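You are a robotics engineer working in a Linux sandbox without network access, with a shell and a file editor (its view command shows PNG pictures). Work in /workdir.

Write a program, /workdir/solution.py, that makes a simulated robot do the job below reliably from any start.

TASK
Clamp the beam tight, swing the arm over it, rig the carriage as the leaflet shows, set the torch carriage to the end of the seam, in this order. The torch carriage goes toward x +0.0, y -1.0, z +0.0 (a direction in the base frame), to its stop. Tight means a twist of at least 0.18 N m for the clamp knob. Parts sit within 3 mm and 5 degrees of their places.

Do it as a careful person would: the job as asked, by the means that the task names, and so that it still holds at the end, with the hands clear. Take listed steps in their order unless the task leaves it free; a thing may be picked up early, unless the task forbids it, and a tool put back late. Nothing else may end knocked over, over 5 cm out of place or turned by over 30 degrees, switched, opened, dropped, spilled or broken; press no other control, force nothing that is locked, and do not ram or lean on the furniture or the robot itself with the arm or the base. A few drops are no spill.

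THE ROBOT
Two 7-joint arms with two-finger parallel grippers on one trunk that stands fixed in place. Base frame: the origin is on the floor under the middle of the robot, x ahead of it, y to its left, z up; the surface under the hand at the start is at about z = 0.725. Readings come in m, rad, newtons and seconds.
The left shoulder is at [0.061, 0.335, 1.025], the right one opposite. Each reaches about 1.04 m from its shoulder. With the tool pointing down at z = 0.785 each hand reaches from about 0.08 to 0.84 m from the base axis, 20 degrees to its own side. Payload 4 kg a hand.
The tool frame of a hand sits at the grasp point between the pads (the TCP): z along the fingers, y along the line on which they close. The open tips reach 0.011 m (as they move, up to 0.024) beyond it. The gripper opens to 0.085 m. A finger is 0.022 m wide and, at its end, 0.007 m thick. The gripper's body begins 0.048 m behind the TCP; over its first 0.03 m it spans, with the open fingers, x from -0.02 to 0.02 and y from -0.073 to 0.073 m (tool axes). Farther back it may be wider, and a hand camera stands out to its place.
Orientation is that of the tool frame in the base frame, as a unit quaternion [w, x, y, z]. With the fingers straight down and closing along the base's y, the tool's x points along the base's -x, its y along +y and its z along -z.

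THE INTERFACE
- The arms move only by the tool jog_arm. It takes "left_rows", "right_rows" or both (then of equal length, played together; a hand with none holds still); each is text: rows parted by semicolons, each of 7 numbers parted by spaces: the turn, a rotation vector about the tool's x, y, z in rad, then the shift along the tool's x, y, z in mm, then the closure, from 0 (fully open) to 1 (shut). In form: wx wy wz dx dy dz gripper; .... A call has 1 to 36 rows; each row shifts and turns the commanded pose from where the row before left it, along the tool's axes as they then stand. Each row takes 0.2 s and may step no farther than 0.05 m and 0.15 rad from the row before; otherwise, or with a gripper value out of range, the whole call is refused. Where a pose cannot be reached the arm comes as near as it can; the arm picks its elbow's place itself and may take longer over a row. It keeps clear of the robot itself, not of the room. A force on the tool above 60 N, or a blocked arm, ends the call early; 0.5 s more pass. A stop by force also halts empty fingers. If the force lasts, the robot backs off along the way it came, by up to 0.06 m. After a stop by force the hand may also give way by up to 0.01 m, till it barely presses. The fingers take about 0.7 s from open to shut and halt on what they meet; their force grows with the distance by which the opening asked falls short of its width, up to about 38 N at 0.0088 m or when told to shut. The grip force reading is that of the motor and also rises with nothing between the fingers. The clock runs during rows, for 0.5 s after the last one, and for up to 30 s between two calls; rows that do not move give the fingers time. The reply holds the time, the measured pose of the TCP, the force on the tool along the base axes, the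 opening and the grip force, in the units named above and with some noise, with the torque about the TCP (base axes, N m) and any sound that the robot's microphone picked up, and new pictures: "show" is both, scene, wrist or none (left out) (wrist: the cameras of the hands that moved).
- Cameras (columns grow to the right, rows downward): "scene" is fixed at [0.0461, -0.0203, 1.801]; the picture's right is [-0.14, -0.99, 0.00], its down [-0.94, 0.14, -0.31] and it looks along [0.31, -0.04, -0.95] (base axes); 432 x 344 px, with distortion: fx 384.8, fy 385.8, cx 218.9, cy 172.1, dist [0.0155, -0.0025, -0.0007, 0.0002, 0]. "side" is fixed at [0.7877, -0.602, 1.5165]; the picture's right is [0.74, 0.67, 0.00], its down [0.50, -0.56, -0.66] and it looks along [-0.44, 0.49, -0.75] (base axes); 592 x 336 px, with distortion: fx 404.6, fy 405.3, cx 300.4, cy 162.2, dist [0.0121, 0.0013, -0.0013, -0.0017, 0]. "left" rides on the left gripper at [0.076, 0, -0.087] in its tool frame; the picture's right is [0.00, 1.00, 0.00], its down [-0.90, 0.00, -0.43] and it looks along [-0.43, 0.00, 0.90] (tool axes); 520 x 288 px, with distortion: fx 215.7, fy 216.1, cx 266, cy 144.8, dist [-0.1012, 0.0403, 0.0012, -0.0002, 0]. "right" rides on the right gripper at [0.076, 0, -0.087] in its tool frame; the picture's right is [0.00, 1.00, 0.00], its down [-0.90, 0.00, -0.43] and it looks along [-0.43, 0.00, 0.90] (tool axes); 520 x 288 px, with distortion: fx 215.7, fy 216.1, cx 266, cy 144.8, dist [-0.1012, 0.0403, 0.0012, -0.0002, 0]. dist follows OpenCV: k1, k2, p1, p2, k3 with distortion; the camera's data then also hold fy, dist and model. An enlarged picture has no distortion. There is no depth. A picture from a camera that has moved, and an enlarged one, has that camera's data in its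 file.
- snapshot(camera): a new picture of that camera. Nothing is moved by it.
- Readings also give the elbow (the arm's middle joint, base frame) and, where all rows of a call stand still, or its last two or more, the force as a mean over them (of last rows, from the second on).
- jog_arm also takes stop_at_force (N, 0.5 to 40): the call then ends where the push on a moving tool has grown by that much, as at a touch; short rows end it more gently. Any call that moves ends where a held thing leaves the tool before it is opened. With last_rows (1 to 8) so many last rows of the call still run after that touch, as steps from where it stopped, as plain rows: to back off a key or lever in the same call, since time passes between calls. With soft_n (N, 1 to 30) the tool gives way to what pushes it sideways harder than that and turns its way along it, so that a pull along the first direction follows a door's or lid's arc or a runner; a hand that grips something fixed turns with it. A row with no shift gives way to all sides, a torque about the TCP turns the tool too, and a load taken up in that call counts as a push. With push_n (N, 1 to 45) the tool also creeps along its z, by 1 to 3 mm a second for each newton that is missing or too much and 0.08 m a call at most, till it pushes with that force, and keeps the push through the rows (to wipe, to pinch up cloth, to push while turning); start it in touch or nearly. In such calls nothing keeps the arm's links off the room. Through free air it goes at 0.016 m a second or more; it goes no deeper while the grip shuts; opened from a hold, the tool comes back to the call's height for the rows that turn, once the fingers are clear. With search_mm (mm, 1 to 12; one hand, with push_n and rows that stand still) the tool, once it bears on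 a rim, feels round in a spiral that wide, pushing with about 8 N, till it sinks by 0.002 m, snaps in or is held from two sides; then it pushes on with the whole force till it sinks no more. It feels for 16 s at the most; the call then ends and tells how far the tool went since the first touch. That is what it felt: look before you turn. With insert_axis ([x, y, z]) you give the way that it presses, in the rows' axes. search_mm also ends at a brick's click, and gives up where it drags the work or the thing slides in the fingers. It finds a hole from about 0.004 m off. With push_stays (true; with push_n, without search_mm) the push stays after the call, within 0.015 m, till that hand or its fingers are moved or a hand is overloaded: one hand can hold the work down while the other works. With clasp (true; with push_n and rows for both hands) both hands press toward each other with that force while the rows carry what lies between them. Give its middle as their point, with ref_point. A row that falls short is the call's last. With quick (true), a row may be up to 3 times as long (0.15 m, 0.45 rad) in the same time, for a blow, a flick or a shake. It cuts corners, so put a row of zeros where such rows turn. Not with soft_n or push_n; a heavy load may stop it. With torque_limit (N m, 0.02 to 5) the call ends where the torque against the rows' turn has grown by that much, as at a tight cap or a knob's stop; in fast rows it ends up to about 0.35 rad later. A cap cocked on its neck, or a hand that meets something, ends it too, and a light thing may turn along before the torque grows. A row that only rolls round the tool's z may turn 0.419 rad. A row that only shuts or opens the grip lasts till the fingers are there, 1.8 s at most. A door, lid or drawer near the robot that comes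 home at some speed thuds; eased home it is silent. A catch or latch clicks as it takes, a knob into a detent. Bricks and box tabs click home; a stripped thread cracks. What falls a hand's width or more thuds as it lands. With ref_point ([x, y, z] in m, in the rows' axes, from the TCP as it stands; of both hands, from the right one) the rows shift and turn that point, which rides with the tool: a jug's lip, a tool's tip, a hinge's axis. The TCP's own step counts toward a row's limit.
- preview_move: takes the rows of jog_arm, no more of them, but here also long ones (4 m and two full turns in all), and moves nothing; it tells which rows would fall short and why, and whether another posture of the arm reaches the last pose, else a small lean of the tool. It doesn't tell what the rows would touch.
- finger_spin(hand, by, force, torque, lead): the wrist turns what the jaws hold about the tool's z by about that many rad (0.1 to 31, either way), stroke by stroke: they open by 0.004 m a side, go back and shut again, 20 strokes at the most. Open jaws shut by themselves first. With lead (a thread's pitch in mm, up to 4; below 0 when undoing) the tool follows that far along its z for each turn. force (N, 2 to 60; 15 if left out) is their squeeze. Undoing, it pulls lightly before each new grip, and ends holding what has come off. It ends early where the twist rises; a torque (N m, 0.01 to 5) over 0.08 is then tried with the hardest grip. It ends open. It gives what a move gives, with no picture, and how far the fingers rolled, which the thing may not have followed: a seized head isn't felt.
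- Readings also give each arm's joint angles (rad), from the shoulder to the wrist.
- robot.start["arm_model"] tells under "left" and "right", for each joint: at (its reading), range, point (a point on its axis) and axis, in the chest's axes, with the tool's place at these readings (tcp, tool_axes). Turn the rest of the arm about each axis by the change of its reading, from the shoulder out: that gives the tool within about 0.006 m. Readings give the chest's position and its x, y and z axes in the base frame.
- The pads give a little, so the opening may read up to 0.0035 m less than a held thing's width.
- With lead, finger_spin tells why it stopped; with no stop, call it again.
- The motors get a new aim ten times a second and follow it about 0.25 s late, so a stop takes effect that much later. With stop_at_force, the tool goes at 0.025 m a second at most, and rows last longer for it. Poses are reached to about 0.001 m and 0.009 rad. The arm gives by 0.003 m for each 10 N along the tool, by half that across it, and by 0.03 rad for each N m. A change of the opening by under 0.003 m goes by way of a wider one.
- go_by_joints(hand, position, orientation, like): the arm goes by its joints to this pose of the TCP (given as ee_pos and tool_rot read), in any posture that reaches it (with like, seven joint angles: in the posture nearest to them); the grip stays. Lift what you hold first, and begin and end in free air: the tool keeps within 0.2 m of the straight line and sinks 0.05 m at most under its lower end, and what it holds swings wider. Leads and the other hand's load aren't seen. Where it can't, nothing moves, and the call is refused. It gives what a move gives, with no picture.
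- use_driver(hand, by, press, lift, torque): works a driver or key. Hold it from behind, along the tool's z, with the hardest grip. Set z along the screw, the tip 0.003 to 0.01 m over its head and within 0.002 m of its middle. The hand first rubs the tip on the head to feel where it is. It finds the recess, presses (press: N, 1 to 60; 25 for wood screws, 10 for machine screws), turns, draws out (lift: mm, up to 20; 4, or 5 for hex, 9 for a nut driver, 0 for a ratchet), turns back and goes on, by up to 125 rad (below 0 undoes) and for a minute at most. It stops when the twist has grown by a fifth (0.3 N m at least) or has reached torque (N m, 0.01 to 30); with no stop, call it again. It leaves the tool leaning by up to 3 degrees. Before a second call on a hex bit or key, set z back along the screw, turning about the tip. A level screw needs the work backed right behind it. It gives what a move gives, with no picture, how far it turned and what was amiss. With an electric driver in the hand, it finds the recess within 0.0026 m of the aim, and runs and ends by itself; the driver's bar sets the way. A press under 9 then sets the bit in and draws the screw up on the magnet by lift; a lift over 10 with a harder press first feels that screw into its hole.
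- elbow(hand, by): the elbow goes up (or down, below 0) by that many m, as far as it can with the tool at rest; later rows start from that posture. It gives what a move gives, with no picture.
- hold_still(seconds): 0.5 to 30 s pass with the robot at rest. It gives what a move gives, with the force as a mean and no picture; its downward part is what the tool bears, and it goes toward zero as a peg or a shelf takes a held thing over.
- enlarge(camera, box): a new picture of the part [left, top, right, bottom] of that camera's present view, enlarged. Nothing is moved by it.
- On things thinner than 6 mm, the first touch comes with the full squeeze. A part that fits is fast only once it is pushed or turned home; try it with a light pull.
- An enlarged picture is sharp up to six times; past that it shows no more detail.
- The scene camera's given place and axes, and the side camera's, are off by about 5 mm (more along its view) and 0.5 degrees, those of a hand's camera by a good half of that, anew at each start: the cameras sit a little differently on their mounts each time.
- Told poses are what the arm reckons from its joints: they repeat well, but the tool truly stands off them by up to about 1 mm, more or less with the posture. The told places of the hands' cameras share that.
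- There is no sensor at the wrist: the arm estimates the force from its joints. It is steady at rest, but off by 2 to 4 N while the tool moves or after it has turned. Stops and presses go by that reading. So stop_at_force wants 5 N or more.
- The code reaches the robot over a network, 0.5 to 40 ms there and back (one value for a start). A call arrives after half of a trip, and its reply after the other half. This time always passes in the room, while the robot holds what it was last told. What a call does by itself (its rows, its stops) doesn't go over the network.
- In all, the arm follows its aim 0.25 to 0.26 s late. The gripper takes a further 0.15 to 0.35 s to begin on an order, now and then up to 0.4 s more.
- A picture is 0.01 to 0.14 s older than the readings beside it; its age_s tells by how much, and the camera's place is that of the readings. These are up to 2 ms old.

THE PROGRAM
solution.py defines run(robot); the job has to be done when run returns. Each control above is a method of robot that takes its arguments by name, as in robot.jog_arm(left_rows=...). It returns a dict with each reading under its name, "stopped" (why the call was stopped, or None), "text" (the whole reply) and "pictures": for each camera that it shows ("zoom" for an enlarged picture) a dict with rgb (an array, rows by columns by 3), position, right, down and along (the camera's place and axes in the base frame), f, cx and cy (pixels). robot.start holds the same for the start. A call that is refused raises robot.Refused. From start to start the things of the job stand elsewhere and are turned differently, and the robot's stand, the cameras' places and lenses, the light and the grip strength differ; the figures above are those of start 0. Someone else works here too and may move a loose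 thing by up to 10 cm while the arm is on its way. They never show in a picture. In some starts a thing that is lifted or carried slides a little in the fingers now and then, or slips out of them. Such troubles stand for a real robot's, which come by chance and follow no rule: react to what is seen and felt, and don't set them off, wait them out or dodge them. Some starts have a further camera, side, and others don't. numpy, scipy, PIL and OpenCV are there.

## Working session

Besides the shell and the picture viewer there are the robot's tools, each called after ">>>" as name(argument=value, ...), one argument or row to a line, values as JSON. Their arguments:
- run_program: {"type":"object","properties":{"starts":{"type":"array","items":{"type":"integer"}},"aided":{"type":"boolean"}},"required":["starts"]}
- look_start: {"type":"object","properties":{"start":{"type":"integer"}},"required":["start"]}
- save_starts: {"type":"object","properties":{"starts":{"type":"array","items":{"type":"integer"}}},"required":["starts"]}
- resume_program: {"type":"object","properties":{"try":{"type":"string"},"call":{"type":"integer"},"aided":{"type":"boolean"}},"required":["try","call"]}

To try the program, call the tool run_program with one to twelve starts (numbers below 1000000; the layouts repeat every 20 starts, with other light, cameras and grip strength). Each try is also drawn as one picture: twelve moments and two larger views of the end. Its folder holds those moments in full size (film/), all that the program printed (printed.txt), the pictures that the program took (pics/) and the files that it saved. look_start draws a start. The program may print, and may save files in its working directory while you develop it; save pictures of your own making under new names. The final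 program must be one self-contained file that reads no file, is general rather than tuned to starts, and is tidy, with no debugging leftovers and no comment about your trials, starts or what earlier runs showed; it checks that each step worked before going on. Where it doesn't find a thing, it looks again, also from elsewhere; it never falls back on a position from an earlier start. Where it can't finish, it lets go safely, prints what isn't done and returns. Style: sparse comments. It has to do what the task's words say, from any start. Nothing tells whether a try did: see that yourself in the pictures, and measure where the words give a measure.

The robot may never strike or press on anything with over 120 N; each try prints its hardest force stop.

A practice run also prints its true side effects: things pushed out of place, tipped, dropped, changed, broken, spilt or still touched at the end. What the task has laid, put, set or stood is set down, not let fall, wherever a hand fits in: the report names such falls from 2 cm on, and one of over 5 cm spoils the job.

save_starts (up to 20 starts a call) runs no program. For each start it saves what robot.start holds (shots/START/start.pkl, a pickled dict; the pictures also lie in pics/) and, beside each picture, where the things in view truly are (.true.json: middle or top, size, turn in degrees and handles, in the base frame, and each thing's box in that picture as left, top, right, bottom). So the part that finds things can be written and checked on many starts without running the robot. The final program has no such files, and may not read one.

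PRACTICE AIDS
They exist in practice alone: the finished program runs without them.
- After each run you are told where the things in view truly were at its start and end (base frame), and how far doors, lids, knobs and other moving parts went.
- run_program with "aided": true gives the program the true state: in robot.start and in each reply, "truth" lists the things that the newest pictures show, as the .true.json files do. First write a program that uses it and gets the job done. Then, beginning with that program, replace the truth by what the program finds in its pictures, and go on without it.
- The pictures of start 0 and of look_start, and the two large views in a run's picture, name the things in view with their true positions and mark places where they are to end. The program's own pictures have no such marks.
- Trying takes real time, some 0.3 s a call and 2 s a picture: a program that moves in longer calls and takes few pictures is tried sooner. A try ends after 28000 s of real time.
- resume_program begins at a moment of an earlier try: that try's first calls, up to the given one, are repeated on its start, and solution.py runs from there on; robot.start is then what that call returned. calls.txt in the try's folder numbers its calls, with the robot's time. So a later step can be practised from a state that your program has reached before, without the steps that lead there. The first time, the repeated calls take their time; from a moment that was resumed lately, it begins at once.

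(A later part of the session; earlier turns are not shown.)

View /workdir/pics/m.png

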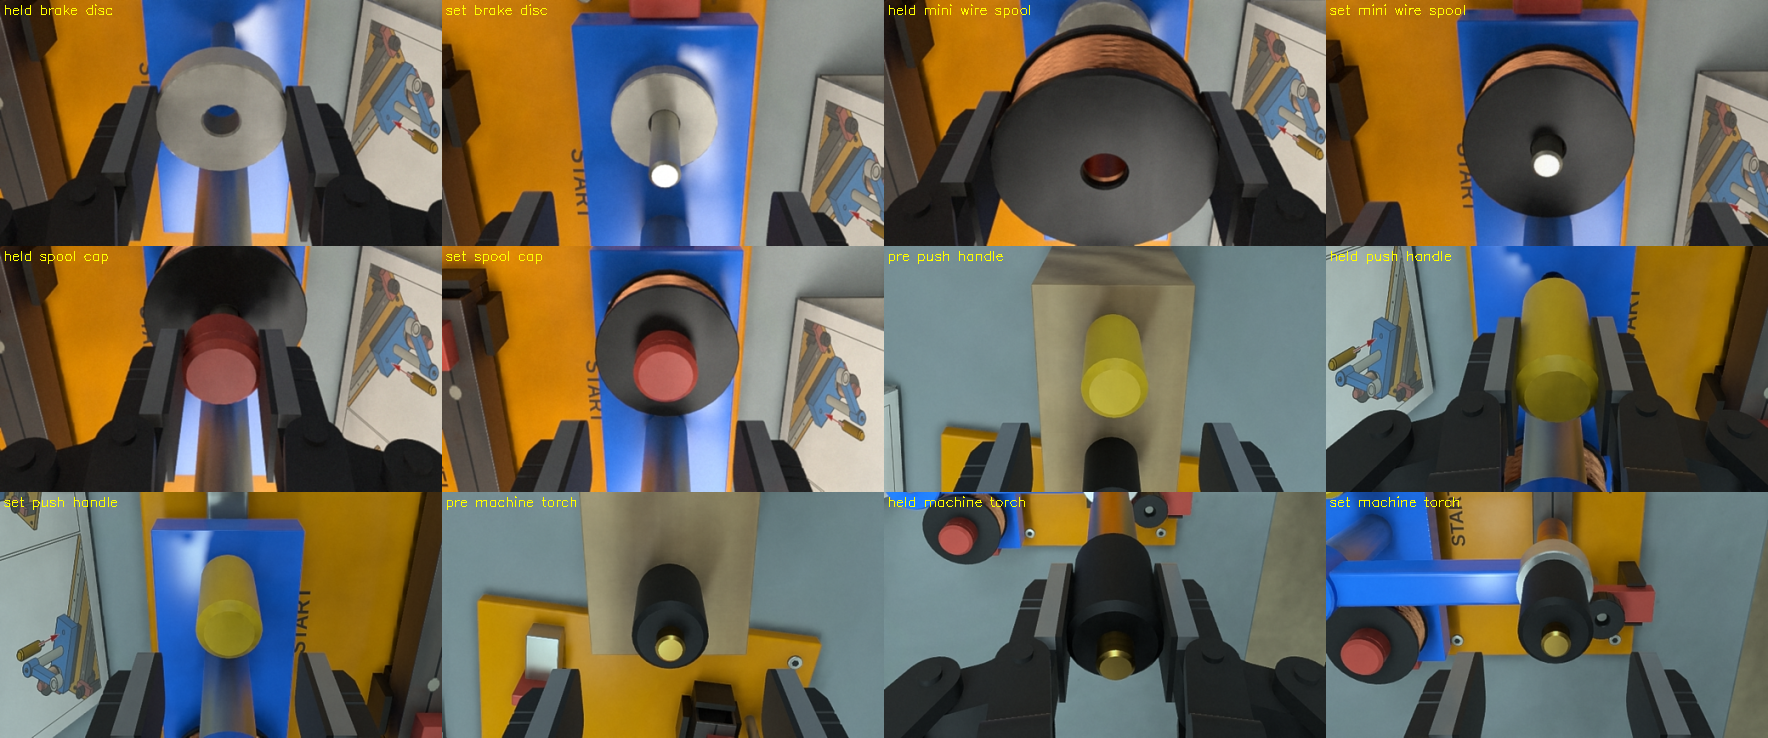

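View /workdir/pics/m2.png

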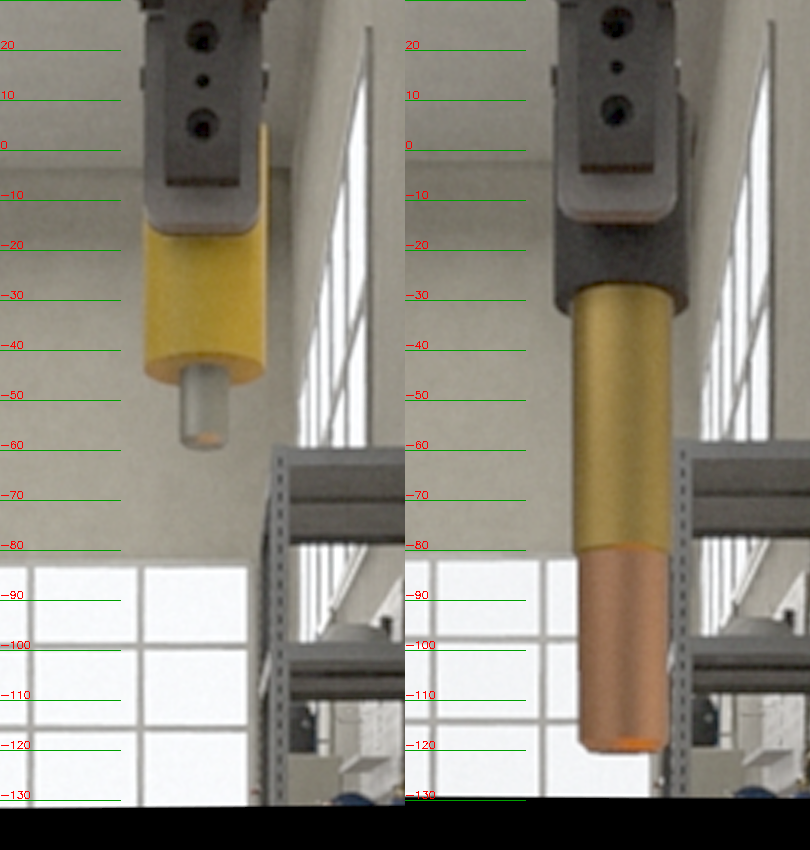

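```bash
cd /workdir && ls -la && cat aided.py && cat geo.py && cat truths.py mont.py
```

```text
total 88
drwxr-xr-x  6 agent agent  4096 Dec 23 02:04 .
drwxr-xr-x 22 root  root   4096 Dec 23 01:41 ..
-rw-r--r--  1 agent agent 10658 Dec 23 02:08 aided.py
-rw-r--r--  1 agent agent  2303 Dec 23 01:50 base.py
-rw-r--r--  1 agent agent  3001 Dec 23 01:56 geo.py
-rw-r--r--  1 agent agent   906 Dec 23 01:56 he.pkl
-rwxr-xr-x  1 agent agent   210 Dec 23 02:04 lg.sh
-rw-r--r--  1 agent agent   893 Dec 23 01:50 mont.py
drwxr-xr-x  2 agent agent  4096 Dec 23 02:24 pics
drwxr-xr-x 10 agent agent  4096 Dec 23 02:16 runs
drwxr-xr-x 23 agent agent  4096 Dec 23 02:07 shots
-rw-r--r--  1 agent agent  8402 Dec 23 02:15 solution.py
drwxr-xr-x  3 agent agent  4096 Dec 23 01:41 start0
-rw-r--r--  1 agent agent  1318 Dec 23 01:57 t2.py
-rw-r--r--  1 agent agent  1946 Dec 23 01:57 t3.py
-rw-r--r--  1 agent agent   511 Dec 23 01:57 t4.py
-rw-r--r--  1 agent agent   826 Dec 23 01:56 tri.py
-rw-r--r--  1 agent agent   879 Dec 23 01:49 truths.py
import numpy as np, cv2, pickle
np.set_printoptions(suppress=True)
from scipy.spatial.transform import Rotation as Rot

CAM_P = np.array([0.0763, 0, -0.087])
CAM_R = np.array([[0, 1, 0], [-0.903, 0, -0.4297], [-0.4297, 0, 0.903]]).T
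Z = np.array([0, 0, 1.0])
LOG = []

def down(yaw=0.0, pitch=0.0):
    return (Rot.from_euler('z', yaw) * Rot.from_euler('y', np.pi + pitch)).as_matrix()

def tip(w):
    return np.sqrt(0.05715 ** 2 - (w / 2 - 0.0049) ** 2) - 0.0325

class Hand:
    def __init__(s, robot, side, st):
        s.robot, s.side, s.st = robot, side, st
        s.g = 0.0
        s.bias = np.zeros(3)
        s.yaw = 0.0 if side == 'left' else 2 * np.pi
        s.pitch = 0.0
        s.learn(robot.start['pictures'][side])
        s.sync()
    def learn(s, p):
        Rt = np.array([p['right'], p['down'], p['along']]).T @ CAM_R.T
        s.bias = p['position'] - Rt @ CAM_P - s.read('ee_pos')
    def read(s, k): return np.array(s.st['last'][s.side + '_' + k])
    @property
    def p(s): return s.read('ee_pos') + s.bias
    @property
    def R(s): return Rot.from_quat(np.roll(s.read('tool_rot'), -1)).as_matrix()
    def sync(s):
        s.cp, s.cR = s.p, s.R
        y = np.arctan2(-s.cR[0, 1], s.cR[1, 1])
        d = s.p - s.read('elbow')
        ref = np.arctan2(d[1], d[0]) + np.pi + s.read('joint angles')[6] * (-1 if s.side == 'left' else 1)
        s.yaw = ref + (y - ref + np.pi) % (2 * np.pi) - np.pi
    def note(s, tag):
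        r = s.st['last']
        extra = {k: v for k, v in r.items() if not k.startswith(('left', 'right', 'chest', 'stops', 'stopped in')) and k not in ('text', 'pictures', 'truth', 'time_s') and v is not None}
        s.st['n'] = s.st.get('n', 0)
        print('%6.1f %s %-9s' % (r['time_s'], s.side[0], tag), np.round((s.p - [0, 0, .725]) * 1000, 1), 'e', np.round((s.p - s.cp) * 1000, 1), np.round(Rot.from_matrix(s.R @ s.cR.T).as_rotvec() * 1000), 'F', s.read('contact_force'), 'w', s.read('grip_width'), s.read('grip_force'), 'j7', s.read('joint angles')[6], extra or '')
    def play(s, poses, tag='', **kw):
        rows = []
        for p, R in poses:
            rows.append(' '.join('%.5f' % v for v in [*Rot.from_matrix(s.cR.T @ R).as_rotvec(), *(s.cR.T @ (p - s.cp) * 1000), s.g]))
            s.cp, s.cR = np.array(p), R
        for i in range(0, len(rows), 36):
            r = s.st['last'] = s.robot.jog_arm(**{s.side + '_rows': ';'.join(rows[i:i + 36])}, **kw)
            if r['stopped']: break
        s.note(tag)
        if r['stopped'] and ('left the tool' in r['stopped'] or 'limit' in r['stopped']): raise RuntimeError(r['stopped'])
        if r['stopped'] or 'push_n' in kw or 'soft_n' in kw or np.linalg.norm(s.p - s.cp) > 0.005: s.sync()
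        return r
    def go(s, p, yaw=None, pitch=0.0, step=0.045, rest=0, tag='go', **kw):
        p = np.array(p, float); yaw = s.yaw if yaw is None else yaw
        n = int(max(1, np.ceil(np.linalg.norm(p - s.cp) / step), np.ceil(np.hypot(yaw - s.yaw, pitch - s.pitch) / 0.13)))
        poses = [(s.cp + (p - s.cp) * t, down(s.yaw + (yaw - s.yaw) * t, s.pitch + (pitch - s.pitch) * t)) for t in np.arange(1, n + 1) / n]
        s.yaw, s.pitch = yaw, pitch
        return s.play(poses + poses[-1:] * rest, tag, **kw)
    def z(s, z, **kw): return s.go([*s.cp[:2], z], **kw)
    def align(s, p):
        for k in range(3):
            e = np.array(p) - s.p
            if np.linalg.norm(e[:2]) < 0.0004 and abs(e[2]) < 0.0008: break
            s.play([(s.cp + e, s.cR)] * 3, 'align')
        s.cp = np.array(p, float)
    def grip(s, w):
        s.g = float(np.clip(1 - w / 0.0852, 0, 1))
        return s.play([(s.cp, s.cR)], 'grip')
    def travel(s, p, yaw, h):
        if s.cp[2] < h: s.z(h)
        s.go([p[0], p[1], max(h, p[2])], yaw)
        s.go(p, rest=4)
    def fit_yaw(s, p, yaw):
        az = np.arctan2(p[1] - (0.33 if s.side == 'left' else -0.33), p[0] - 0.06)
        return az + (yaw - az) % (2 * np.pi)
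    def zoom(s, X, size, tag):
        c = s.p + s.R @ CAM_P
        v = (s.R @ CAM_R).T @ (np.array(X) - c)
        x, y = v[:2] / v[2]
        r2 = x * x + y * y
        k = 1 - 0.1012 * r2 + 0.0403 * r2 * r2
        u, w = 266 + 215.7 * x * k, 144.8 + 216.1 * y * k
        h = max(24, 216 * size / 2 / v[2])
        r = s.robot.enlarge(camera=s.side, box=[int(max(0, u - h * 1.8)), int(max(0, w - h)), int(min(520, u + h * 1.8)), int(min(288, w + h))])
        s.st['truth'] = r['truth']
        LOG.append(dict(r['pictures']['zoom'], tag=tag, side=s.side, p=s.p, R=s.R, truth=r['truth'], w=float(s.read('grip_width'))))
    def thing(s, name, near):
        T = [t for t in s.st['truth'] if t['name'] == name]
        t = min(T, key=lambda t: np.linalg.norm(np.array(t['centre'][:2]) - near[:2])) if T else None
        print('   truth', t and {k: v for k, v in t.items() if k not in ('box', 'size')}, t and np.round((np.array(t['centre']) - s.p) @ s.R * 1000, 1))
        return t

def run(robot):
    try: job(robot)
    finally: pickle.dump(LOG, open('log.pkl', 'wb'))

def job(robot):
    st = {'last': robot.start, 'truth': robot.start['truth']}
    T0 = robot.start['truth']
    L, R = Hand(robot, 'left', st), Hand(robot, 'right', st)
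    O = np.array([0.5, 0, 0.725])
    def rig(x, y, z): return O + np.array([x, y, z]) / 1000
    def park(h): h.travel([0.36, 0.5 if h is L else -0.5, 1.05], np.pi + (-1.3 if h is L else 1.3), 1.02)
    def pick(h, name, near, yaw, w, tipz, hover=0.06, H=0.93):
        p = np.array([*near, 0.725 + tipz + tip(w)])
        yaw = h.fit_yaw(p, yaw)
        h.g = 1 - min(0.0852, w + 0.024) / 0.0852
        h.travel(p + Z * hover, yaw, H)
        h.zoom([*near, 0.725 + tipz + 0.01], 0.09, 'pre ' + name)
        t = h.thing(name, p)
        if t: p[:2] = t['centre'][:2]
        h.go(p + Z * hover, rest=2)
        h.align(p + Z * hover)
        h.z(p[2] + 0.02)
        h.z(p[2], stop_at_force=8, tag='down')
        h.grip(0)
        h.z(p[2] + (0.03 if 'torch' not in name else 0.10), step=0.01, rest=3)
        h.zoom(h.p - Z * 0.012, 0.07, 'lift ' + name); h.thing(name, h.p)
    def over(h, name, p, yaw, H):
        h.travel(p, h.fit_yaw(p, yaw), H)
        h.align(p)
        h.zoom(h.p - Z * 0.012, 0.07, 'held ' + name); h.thing(name, h.p)
    def release(h, name, w):
        h.grip(w + 0.016)
        p = h.p
        h.z(h.cp[2] + 0.06, step=0.02, rest=3)
        h.zoom(p - Z * 0.012, 0.09, 'set ' + name); h.thing(name, h.p)
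    R.bias += [0.0016, 0.0012, 0]; R.sync()
    park(L)
    pick(R, 'short tacked beam', (0.341, -0.016), np.radians(-89), 0.025, 0.003)
    p = rig(-49, 0, 22 + 3) + Z * tip(0.025)
    over(R, 'short tacked beam', p + Z * 0.02, -np.pi / 2, 0.85)
    R.z(p[2] - 0.006, stop_at_force=9, step=0.003, tag='set')
    release(R, 'short tacked beam', 0.025)
    for h, near, yaw, kn, y in ((R, (0.358, -0.291), 26 + 90, (0.414, -0.366), -160), (L, (0.425, 0.291), 82 + 90, (0.405, 0.355), 160)):
        if h is L: park(R)
        pick(h, 'clamp strap', near, np.radians(yaw), 0.022, 0.002)
        p = rig(-80, y, 47 + 2) + Z * tip(0.022)
        over(h, 'clamp strap', p + Z * 0.03, np.pi, 0.87)
        h.z(p[2] - 0.005, stop_at_force=7, step=0.003, tag='set')
        release(h, 'clamp strap', 0.022)
        pick(h, 'clamp knob', kn, -np.pi / 2 if h is L else -0.7, 0.028, 0.003, H=0.88)
        p = rig(-80, y, 59 + 3) + Z * tip(0.028)
        over(h, 'clamp knob', p + Z * 0.018, np.pi, 0.87)
        h.z(p[2] - 0.002, stop_at_force=6, step=0.002, tag='set')
        h.zoom(h.p - Z * 0.012, 0.07, 'on knob'); h.thing('clamp knob', h.p)
        for k in range(4):
            r = st['last'] = robot.finger_spin(hand=h.side, by=12.6 if h is R else 31, force=15, torque=0.27, lead=1.25)
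            h.note('spin'); h.sync()
            h.zoom(h.p - Z * 0.012, 0.07, 'spun knob'); h.thing('clamp knob', h.p)
            if r['stopped']: break
        release(h, 'clamp knob', 0.028)
    L.g = 0.5
    L.travel(rig(61, 110 - 70, 200), 1.5 * np.pi, 0.95)
    L.z(0.725 + 0.131 + tip(0.016))
    L.grip(0.019)
    poses = [(rig(61 - 70 * np.sin(a), 110 - 70 * np.cos(a), 131) + Z * tip(0.016), down(1.5 * np.pi - a)) for a in np.radians(np.arange(4, 85, 4))]
    L.yaw = 1.5 * np.pi - np.radians(84)
    L.play(poses, 'swing')
    L.zoom(rig(-49, 110, 144), 0.1, 'arm'); L.thing('swing arm', L.p)
    poses = [(rig(61 - 70 * np.sin(a), 110 - 70 * np.cos(a), 131) + Z * tip(0.016), down(1.5 * np.pi - min(a, np.pi / 2))) for a in np.radians(np.arange(85, 96, 1))]
    L.yaw = np.pi
    L.play(poses, 'swing', stop_at_force=6)
    L.zoom(rig(-49, 110, 144), 0.1, 'arm'); L.thing('swing arm', L.p)
    release(L, 'swing arm', 0.03)
    for name, near, w, z0, tz in (('brake disc', (0.466, 0.426), 0.04, 52, 3), ('mini wire spool', (0.662, 0.349), 0.058, 62, 2), ('spool cap', (0.59, 0.294), 0.024, 88, 3)):
        pick(L, name, near, -np.pi / 2, w, tz / 1000)
        p = rig(61, 170, z0 + tz) + Z * tip(w)
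        over(L, name, p + Z * (103 - z0) / 1000, -np.pi / 2, 0.88)
        L.z(p[2] - 0.005, stop_at_force=7, step=0.003, tag='set')
        if 'cap' in name:
            L.zoom(L.p - Z * 0.012, 0.07, 'on cap'); L.thing(name, L.p)
            for k in range(4): L.z(L.cp[2] - 0.002, tag='press', rest=2)
        release(L, name, w)
    park(L)
    for name, near, w, tz, dest, yaw, depth in (('push handle', (0.505, -0.344), 0.024, 93 + 22, (61, 67, 52 + 22), np.pi / 2, 0.015), ('machine torch', (0.495, -0.279), 0.027, 93 + 10, (-49, 110, 143 + 10), np.pi / 2, 0.088)):
        pick(R, name, near, np.radians(-82 + 180), w, tz / 1000, H=0.97)
        p = rig(*dest) + Z * tip(w)
        R.travel([0.42, -0.1, 1.02], np.pi, 1.02)
        L.go([0.42, 0.25, 1.05], 1.5 * np.pi)
        L.go([0.42, 0.12, 0.93], 1.5 * np.pi, pitch=-1.3, rest=4)
        L.zoom(R.p - Z * 0.045, 0.17, 'side ' + name)
        L.go([0.42, 0.3, 1.05], 1.5 * np.pi)
        over(R, name, p + Z * (depth + 0.006), yaw, 0.93 if 'handle' in name else 1.01)
        R.z(p[2] - 0.005, stop_at_force=7, step=0.003, tag='set')
        R.zoom(R.p - Z * 0.012, 0.07, 'on ' + name); R.thing(name, R.p)
        for k in range(4): R.z(R.cp[2] - 0.002, tag='press', rest=2)
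        release(R, name, w)
    R.travel(rig(61, 67, 160), np.pi / 2, 0.98)
    R.z(0.725 + 0.076 + tip(0.024), stop_at_force=8)
    R.grip(0.018)
    R.go(R.cp + [0, -0.1, 0], step=0.01, tag='slide')
    R.go(R.cp + [0, -0.11, 0], step=0.01, tag='slide')
    R.go(R.cp + [0, -0.02, 0], step=0.002, stop_at_force=7, tag='slide')
    release(R, 'torch carriage', 0.024)
    R.travel([0.45, -0.15, 1.1], np.pi / 2, 1.0)
    r = robot.enlarge(camera='scene', box=[130, 80, 330, 220]); print(r['truth'])
import numpy as np, cv2, pickle
from scipy.spatial.transform import Rotation as Rot
from scipy.optimize import least_squares
from mont import mont
pics=pickle.load(open('/workdir/runs/005_start6/calib.pkl','rb'))
def pose(p,he=None):
    R=np.array([p['right'],p['down'],p['along']]).T
    u,_,v=np.linalg.svd(R); R=u@v
    c=np.array(p['position'])
    if he is not None:
        c=c+R@he[:3]; R=R@Rot.from_rotvec(he[3:6]).as_matrix()
    return c+p.get('dp',0),R
def proj(p,X,he=None):
    c,R=pose(p,he); v=(np.asarray(X)-c)@R
    return v[...,:2]/v[...,2:]*p['f']+[p['cx'],p['cy']]
def ray(p,uv,he=None):
    c,R=pose(p,he); d=R@np.array([(uv[0]-p['cx'])/p['f'],(uv[1]-p['cy'])/p['f'],1]); return c,d/np.linalg.norm(d)
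def ortho(p,c,half,res,he=None):
    n=int(round(half/res)); g=np.arange(-n,n+1)*res
    X=np.stack(np.broadcast_arrays(c[0]+g[:,None],c[1]+g[None,:],c[2]),-1)
    uv=proj(p,X,he).astype(np.float32)
    return cv2.remap(p['rgb'],uv[...,0],uv[...,1],cv2.INTER_CUBIC)
def screw(p,X,he,half,res=0.0002):
    o=ortho(p,X,half+0.006,res,he)
    g=o.min(2).astype(np.float32)
    n=int(0.006/res); y,x=np.mgrid[-n:n+1,-n:n+1]*res; r=np.hypot(x,y)
    T=cv2.GaussianBlur(((r>0.0021)&(r<0.0045)).astype(np.float32),(0,0),2)
    m=cv2.matchTemplate(g,T,cv2.TM_CCOEFF_NORMED)
    i,j=np.unravel_index(m.argmax(),m.shape)
    if m[i,j]<0.7 or min(i,j)==0 or max(i,j)==m.shape[0]-1: return None
    di=(m[i+1,j]-m[i-1,j])/2/(2*m[i,j]-m[i+1,j]-m[i-1,j]); dj=(m[i,j+1]-m[i,j-1])/2/(2*m[i,j]-m[i,j+1]-m[i,j-1])
    k=(m.shape[0]-1)/2
    uv=proj(p,np.array(X)+[(i+di-k)*res,(j+dj-k)*res,0],he)
    if min(uv)<9 or uv[0]>510 or uv[1]>279: return None
    return uv
if __name__=='__main__':
    P=np.array([[0.397,0.19,0.735],[0.397,-0.19,0.735],[0.52,0.19,0.735],[0.52,-0.19,0.735],[0.561,0.11,0.873]])
    HE={'left':np.zeros(6),'right':np.zeros(6)}
    for it,half in enumerate((0.02,0.004,0.002)):
        obs=[]
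        for k,p in enumerate(pics):
            for j,X in enumerate(P):
                uv=screw(p,X,HE[p['side']],half)
                if uv is not None: obs.append((k,j,uv))
        def res(v):
            H={'left':v[:6],'right':v[6:12]}; Q=v[12:27].reshape(-1,3); D=v[27:].reshape(-1,3)
            for k,p in enumerate(pics): p['dp']=D[k]
            return np.concatenate([(proj(pics[k],Q[j],H[pics[k]['side']])-uv)/0.3 for k,j,uv in obs]+[v[:12]/np.tile([.003]*3+[.005]*3,2),v[27:]/0.0004])
        v0=np.concatenate([HE['left'],HE['right'],P.ravel(),np.zeros(3*len(pics))])
        s=least_squares(res,v0,loss='soft_l1',x_scale=1e-3); v=s.x; r=res(v)
        HE={'left':v[:6],'right':v[6:12]}; P=v[12:27].reshape(-1,3)
        print(len(obs),np.std(r[:2*len(obs)])*.3,np.round(v[:12]*1000,2)); print(np.round(P,4))
    print(np.round(v[27:].reshape(-1,3)*1000,2).T)
    pickle.dump((HE,v[27:].reshape(-1,3)),open('he.pkl','wb'))
    for p in pics[:4]+pics[12:16]:
        c,R=pose(dict(p,dp=0)); print(np.round(p['R'].T@(c-p['p']),4),np.round((p['R'].T@R).ravel(),4))
import json,glob
def truth(s):
    out={}
    for f in sorted(glob.glob(f'/workdir/shots/{s}/pics/*.true.json')):
        for t in json.load(open(f))['things']:
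            out[(t['name'],tuple(t['centre']))]=t
    return list(out.values())
if __name__=='__main__':
    names=['torch carriage','swing arm','short tacked beam','clamp strap','clamp knob','brake disc','mini wire spool','spool cap','machine torch','push handle','torch block','seam rig leaflet']
    for n in names:
        print(n)
        o=[]
        for s in range(20):
            T=[t for t in truth(s) if t['name']==n]
            o.append(f'{s}:'+' '.join('(%.3f %.3f %.3f|%s)'%(*t['centre'],t.get('yaw',t.get('axis'))) for t in T))
        print('  '.join(o))
    print({t['name'] for s in range(20) for t in truth(s)})
    print({(t['name'],tuple(t.get('size',[]))) for s in range(20) for t in truth(s)})
import sys,cv2,numpy as np
def mont(ims,cols,out,scale=1.0,labels=None):
    ims=[cv2.resize(i,None,fx=scale,fy=scale,interpolation=cv2.INTER_CUBIC if scale>1 else cv2.INTER_AREA) for i in ims]
    h=max(i.shape[0] for i in ims); w=max(i.shape[1] for i in ims)
    rows=(len(ims)+cols-1)//cols
    g=np.zeros((rows*h,cols*w,3),np.uint8)
    for k,i in enumerate(ims):
        if i.ndim==2: i=cv2.cvtColor(i,cv2.COLOR_GRAY2BGR)
        i=i.copy()
        if labels: cv2.putText(i,str(labels[k]),(3,14),0,0.45,(0,255,255),1)
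        g[k//cols*h:k//cols*h+i.shape[0],k%cols*w:k%cols*w+i.shape[1]]=i
    cv2.imwrite(out,g)
if __name__=='__main__':
    cols=int(sys.argv[1]); sc=float(sys.argv[2]); fl=sys.argv[3]=='r'
    ims=[cv2.imread(f) for f in sys.argv[4:]]
    if fl: ims=[i[::-1,::-1] for i in ims]
    mont(ims,cols,'/workdir/pics/m.png',sc,[f.split('/')[-1][:-4] for f in sys.argv[4:]])
```

```bash
cd /workdir && ls runs shots shots/0 shots/0/pics && cat shots/0/pics/*scene.true.json | head -c 6000; cat tri.py; cat lg.sh
```

```text
runs:
002_start1
003_start6
004_start6
005_start6
006_start6
007_start26
009_start26
010_start26

shots:
0
1
10
11
12
13
14
15
16
17
18
19
2
26
3
4
5
6
7
8
9

shots/0:
pics
start.pkl

shots/0/pics:
000_left.json
000_left.png
000_left.true.json
000_right.json
000_right.png
000_right.true.json
000_scene.json
000_scene.png
000_scene.true.json
000_side.json
000_side.png
000_side.true.json
{"time_s": 0.0, "things": [{"name": "short tacked beam", "centre": [0.292, -0.045, 0.737], "size": [0.36, 0.025, 0.025], "yaw": -92.0, "tilt": 0, "foot_top_z": [0.725, 0.75], "box": [155, 193, 283, 216]}, {"name": "clamp strap", "centre": [0.605, 0.014, 0.731], "size": [0.022, 0.072, 0.012], "yaw": 14.0, "tilt": 0, "foot_top_z": [0.725, 0.737], "box": [174, 101, 199, 115]}, {"name": "clamp strap", "centre": [0.373, -0.426, 0.731], "size": [0.022, 0.072, 0.012], "yaw": -139.0, "tilt": 0, "foot_top_z": [0.725, 0.737], "box": [333, 149, 354, 173]}, {"name": "brake disc", "centre": [0.484, 0.312, 0.73], "size": [0.04, 0.04, 0.01], "yaw": 109.0, "tilt": 0, "foot_top_z": [0.725, 0.735], "box": [83, 151, 97, 165]}, {"name": "mini wire spool", "centre": [0.64, 0.216, 0.738], "size": [0.058, 0.058, 0.026], "yaw": -35.0, "tilt": 0, "foot_top_z": [0.725, 0.751], "box": [109, 95, 130, 116]},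 {"name": "clamp knob", "centre": [0.329, 0.236, 0.733], "size": [0.028, 0.028, 0.017], "yaw": 147.0, "tilt": 0, "foot_top_z": [0.725, 0.742], "box": [113, 199, 124, 211]}, {"name": "clamp knob", "centre": [0.6, -0.079, 0.733], "size": [0.028, 0.028, 0.017], "yaw": 110.0, "tilt": 0, "foot_top_z": [0.725, 0.742], "box": [212, 101, 221, 111]}, {"name": "machine torch", "centre": [0.52, -0.366, 0.798], "size": [0.027, 0.027, 0.136], "yaw": -74.0, "tilt": 0, "foot_top_z": [0.73, 0.866], "box": [315, 94, 329, 109]}, {"name": "push handle", "centre": [0.538, -0.429, 0.835], "size": [0.024, 0.024, 0.065], "yaw": -74.0, "tilt": 0, "foot_top_z": [0.803, 0.868], "box": [336, 84, 350, 100]}, {"name": "spool cap", "centre": [0.373, 0.398, 0.733], "size": [0.024, 0.024, 0.016], "yaw": -149.0, "tilt": 0, "foot_top_z": [0.725, 0.741], "box": [55, 193, 66, 203]}, {"name": "torch carriage", "centre": [0.511, 0.075, 0.767], "moves": "slides", "axis": [0.0, -1.0, 0.0], "now": 0.0, "shut_open": [0.0, 0.22], "box": [138, 120, 196, 150]}, {"name": "swing arm", "centre": [0.511, 0.015, 0.861], "handles": [[0.511, 0.0, 0.861]], "moves": "turns", "axis": [0.0, 0.0, -1.0], "pivot": [0.511, 0.06, 0.85], "now": 0.0, "shut_open": [0.0, 90.0], "box": [162, 108, 216, 127]}, {"name": "torch block", "centre": [0.529, -0.395, 0.771], "size": [0.12, 0.07, 0.093], "yaw": -74.0, "tilt": 0, "foot_top_z": [0.725, 0.818], "box": [299, 83, 354, 132]}, {"name": "seam rig leaflet", "centre": [0.761, -0.099, 0.858], "size": [0.42, 0.193, 0.265], "yaw": -96.0, "tilt": 0, "foot_top_z": [0.725, 0.99], "box": [148, -3, 293, 90]}]}from geo import *
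HE,D=pickle.load(open('he.pkl','rb'))
for p,d in zip(pics,D): p['dp']=d
def tri(obs,name=''):
    A=np.zeros((3,3));b=np.zeros(3)
    for k,u,v in obs:
        c,d=ray(pics[k],(u,v),HE[pics[k]['side']]); M=np.eye(3)-np.outer(d,d); A+=M;b+=M@c
    X=np.linalg.solve(A,b)
    print(name,np.round((X-[0.5,0,0.725])*1000,1),np.round([np.linalg.norm(proj(pics[k],X,HE[pics[k]['side']])-(u,v)) for k,u,v in obs],1))
    return X
def crop(k,x0,y0,w,h,s=4):
    im=pics[k]['rgb'][y0:y0+h,x0:x0+w,::-1]
    im=(255*(im/255.)**0.6).astype(np.uint8)
    im=cv2.resize(im,None,fx=s,fy=s,interpolation=cv2.INTER_CUBIC)
    return im
if __name__=='__main__':
    mont([crop(4,180,70,220,150),crop(5,150,30,290,240,3),crop(0,180,30,150,200),crop(1,130,70,220,160)],2,'pics/m.png')
    print(cv2.imread('pics/m.png').shape)
#!/bin/bash
sed -e "s/; the commanded pose [a-z ',]*//; s/the force on the tool changed by as much as was asked/TOUCH/; s/stopped in row//; s/'foot_top_z'//; s/'name': //; s/'centre': //; s/'stopped': //" "$@"
```

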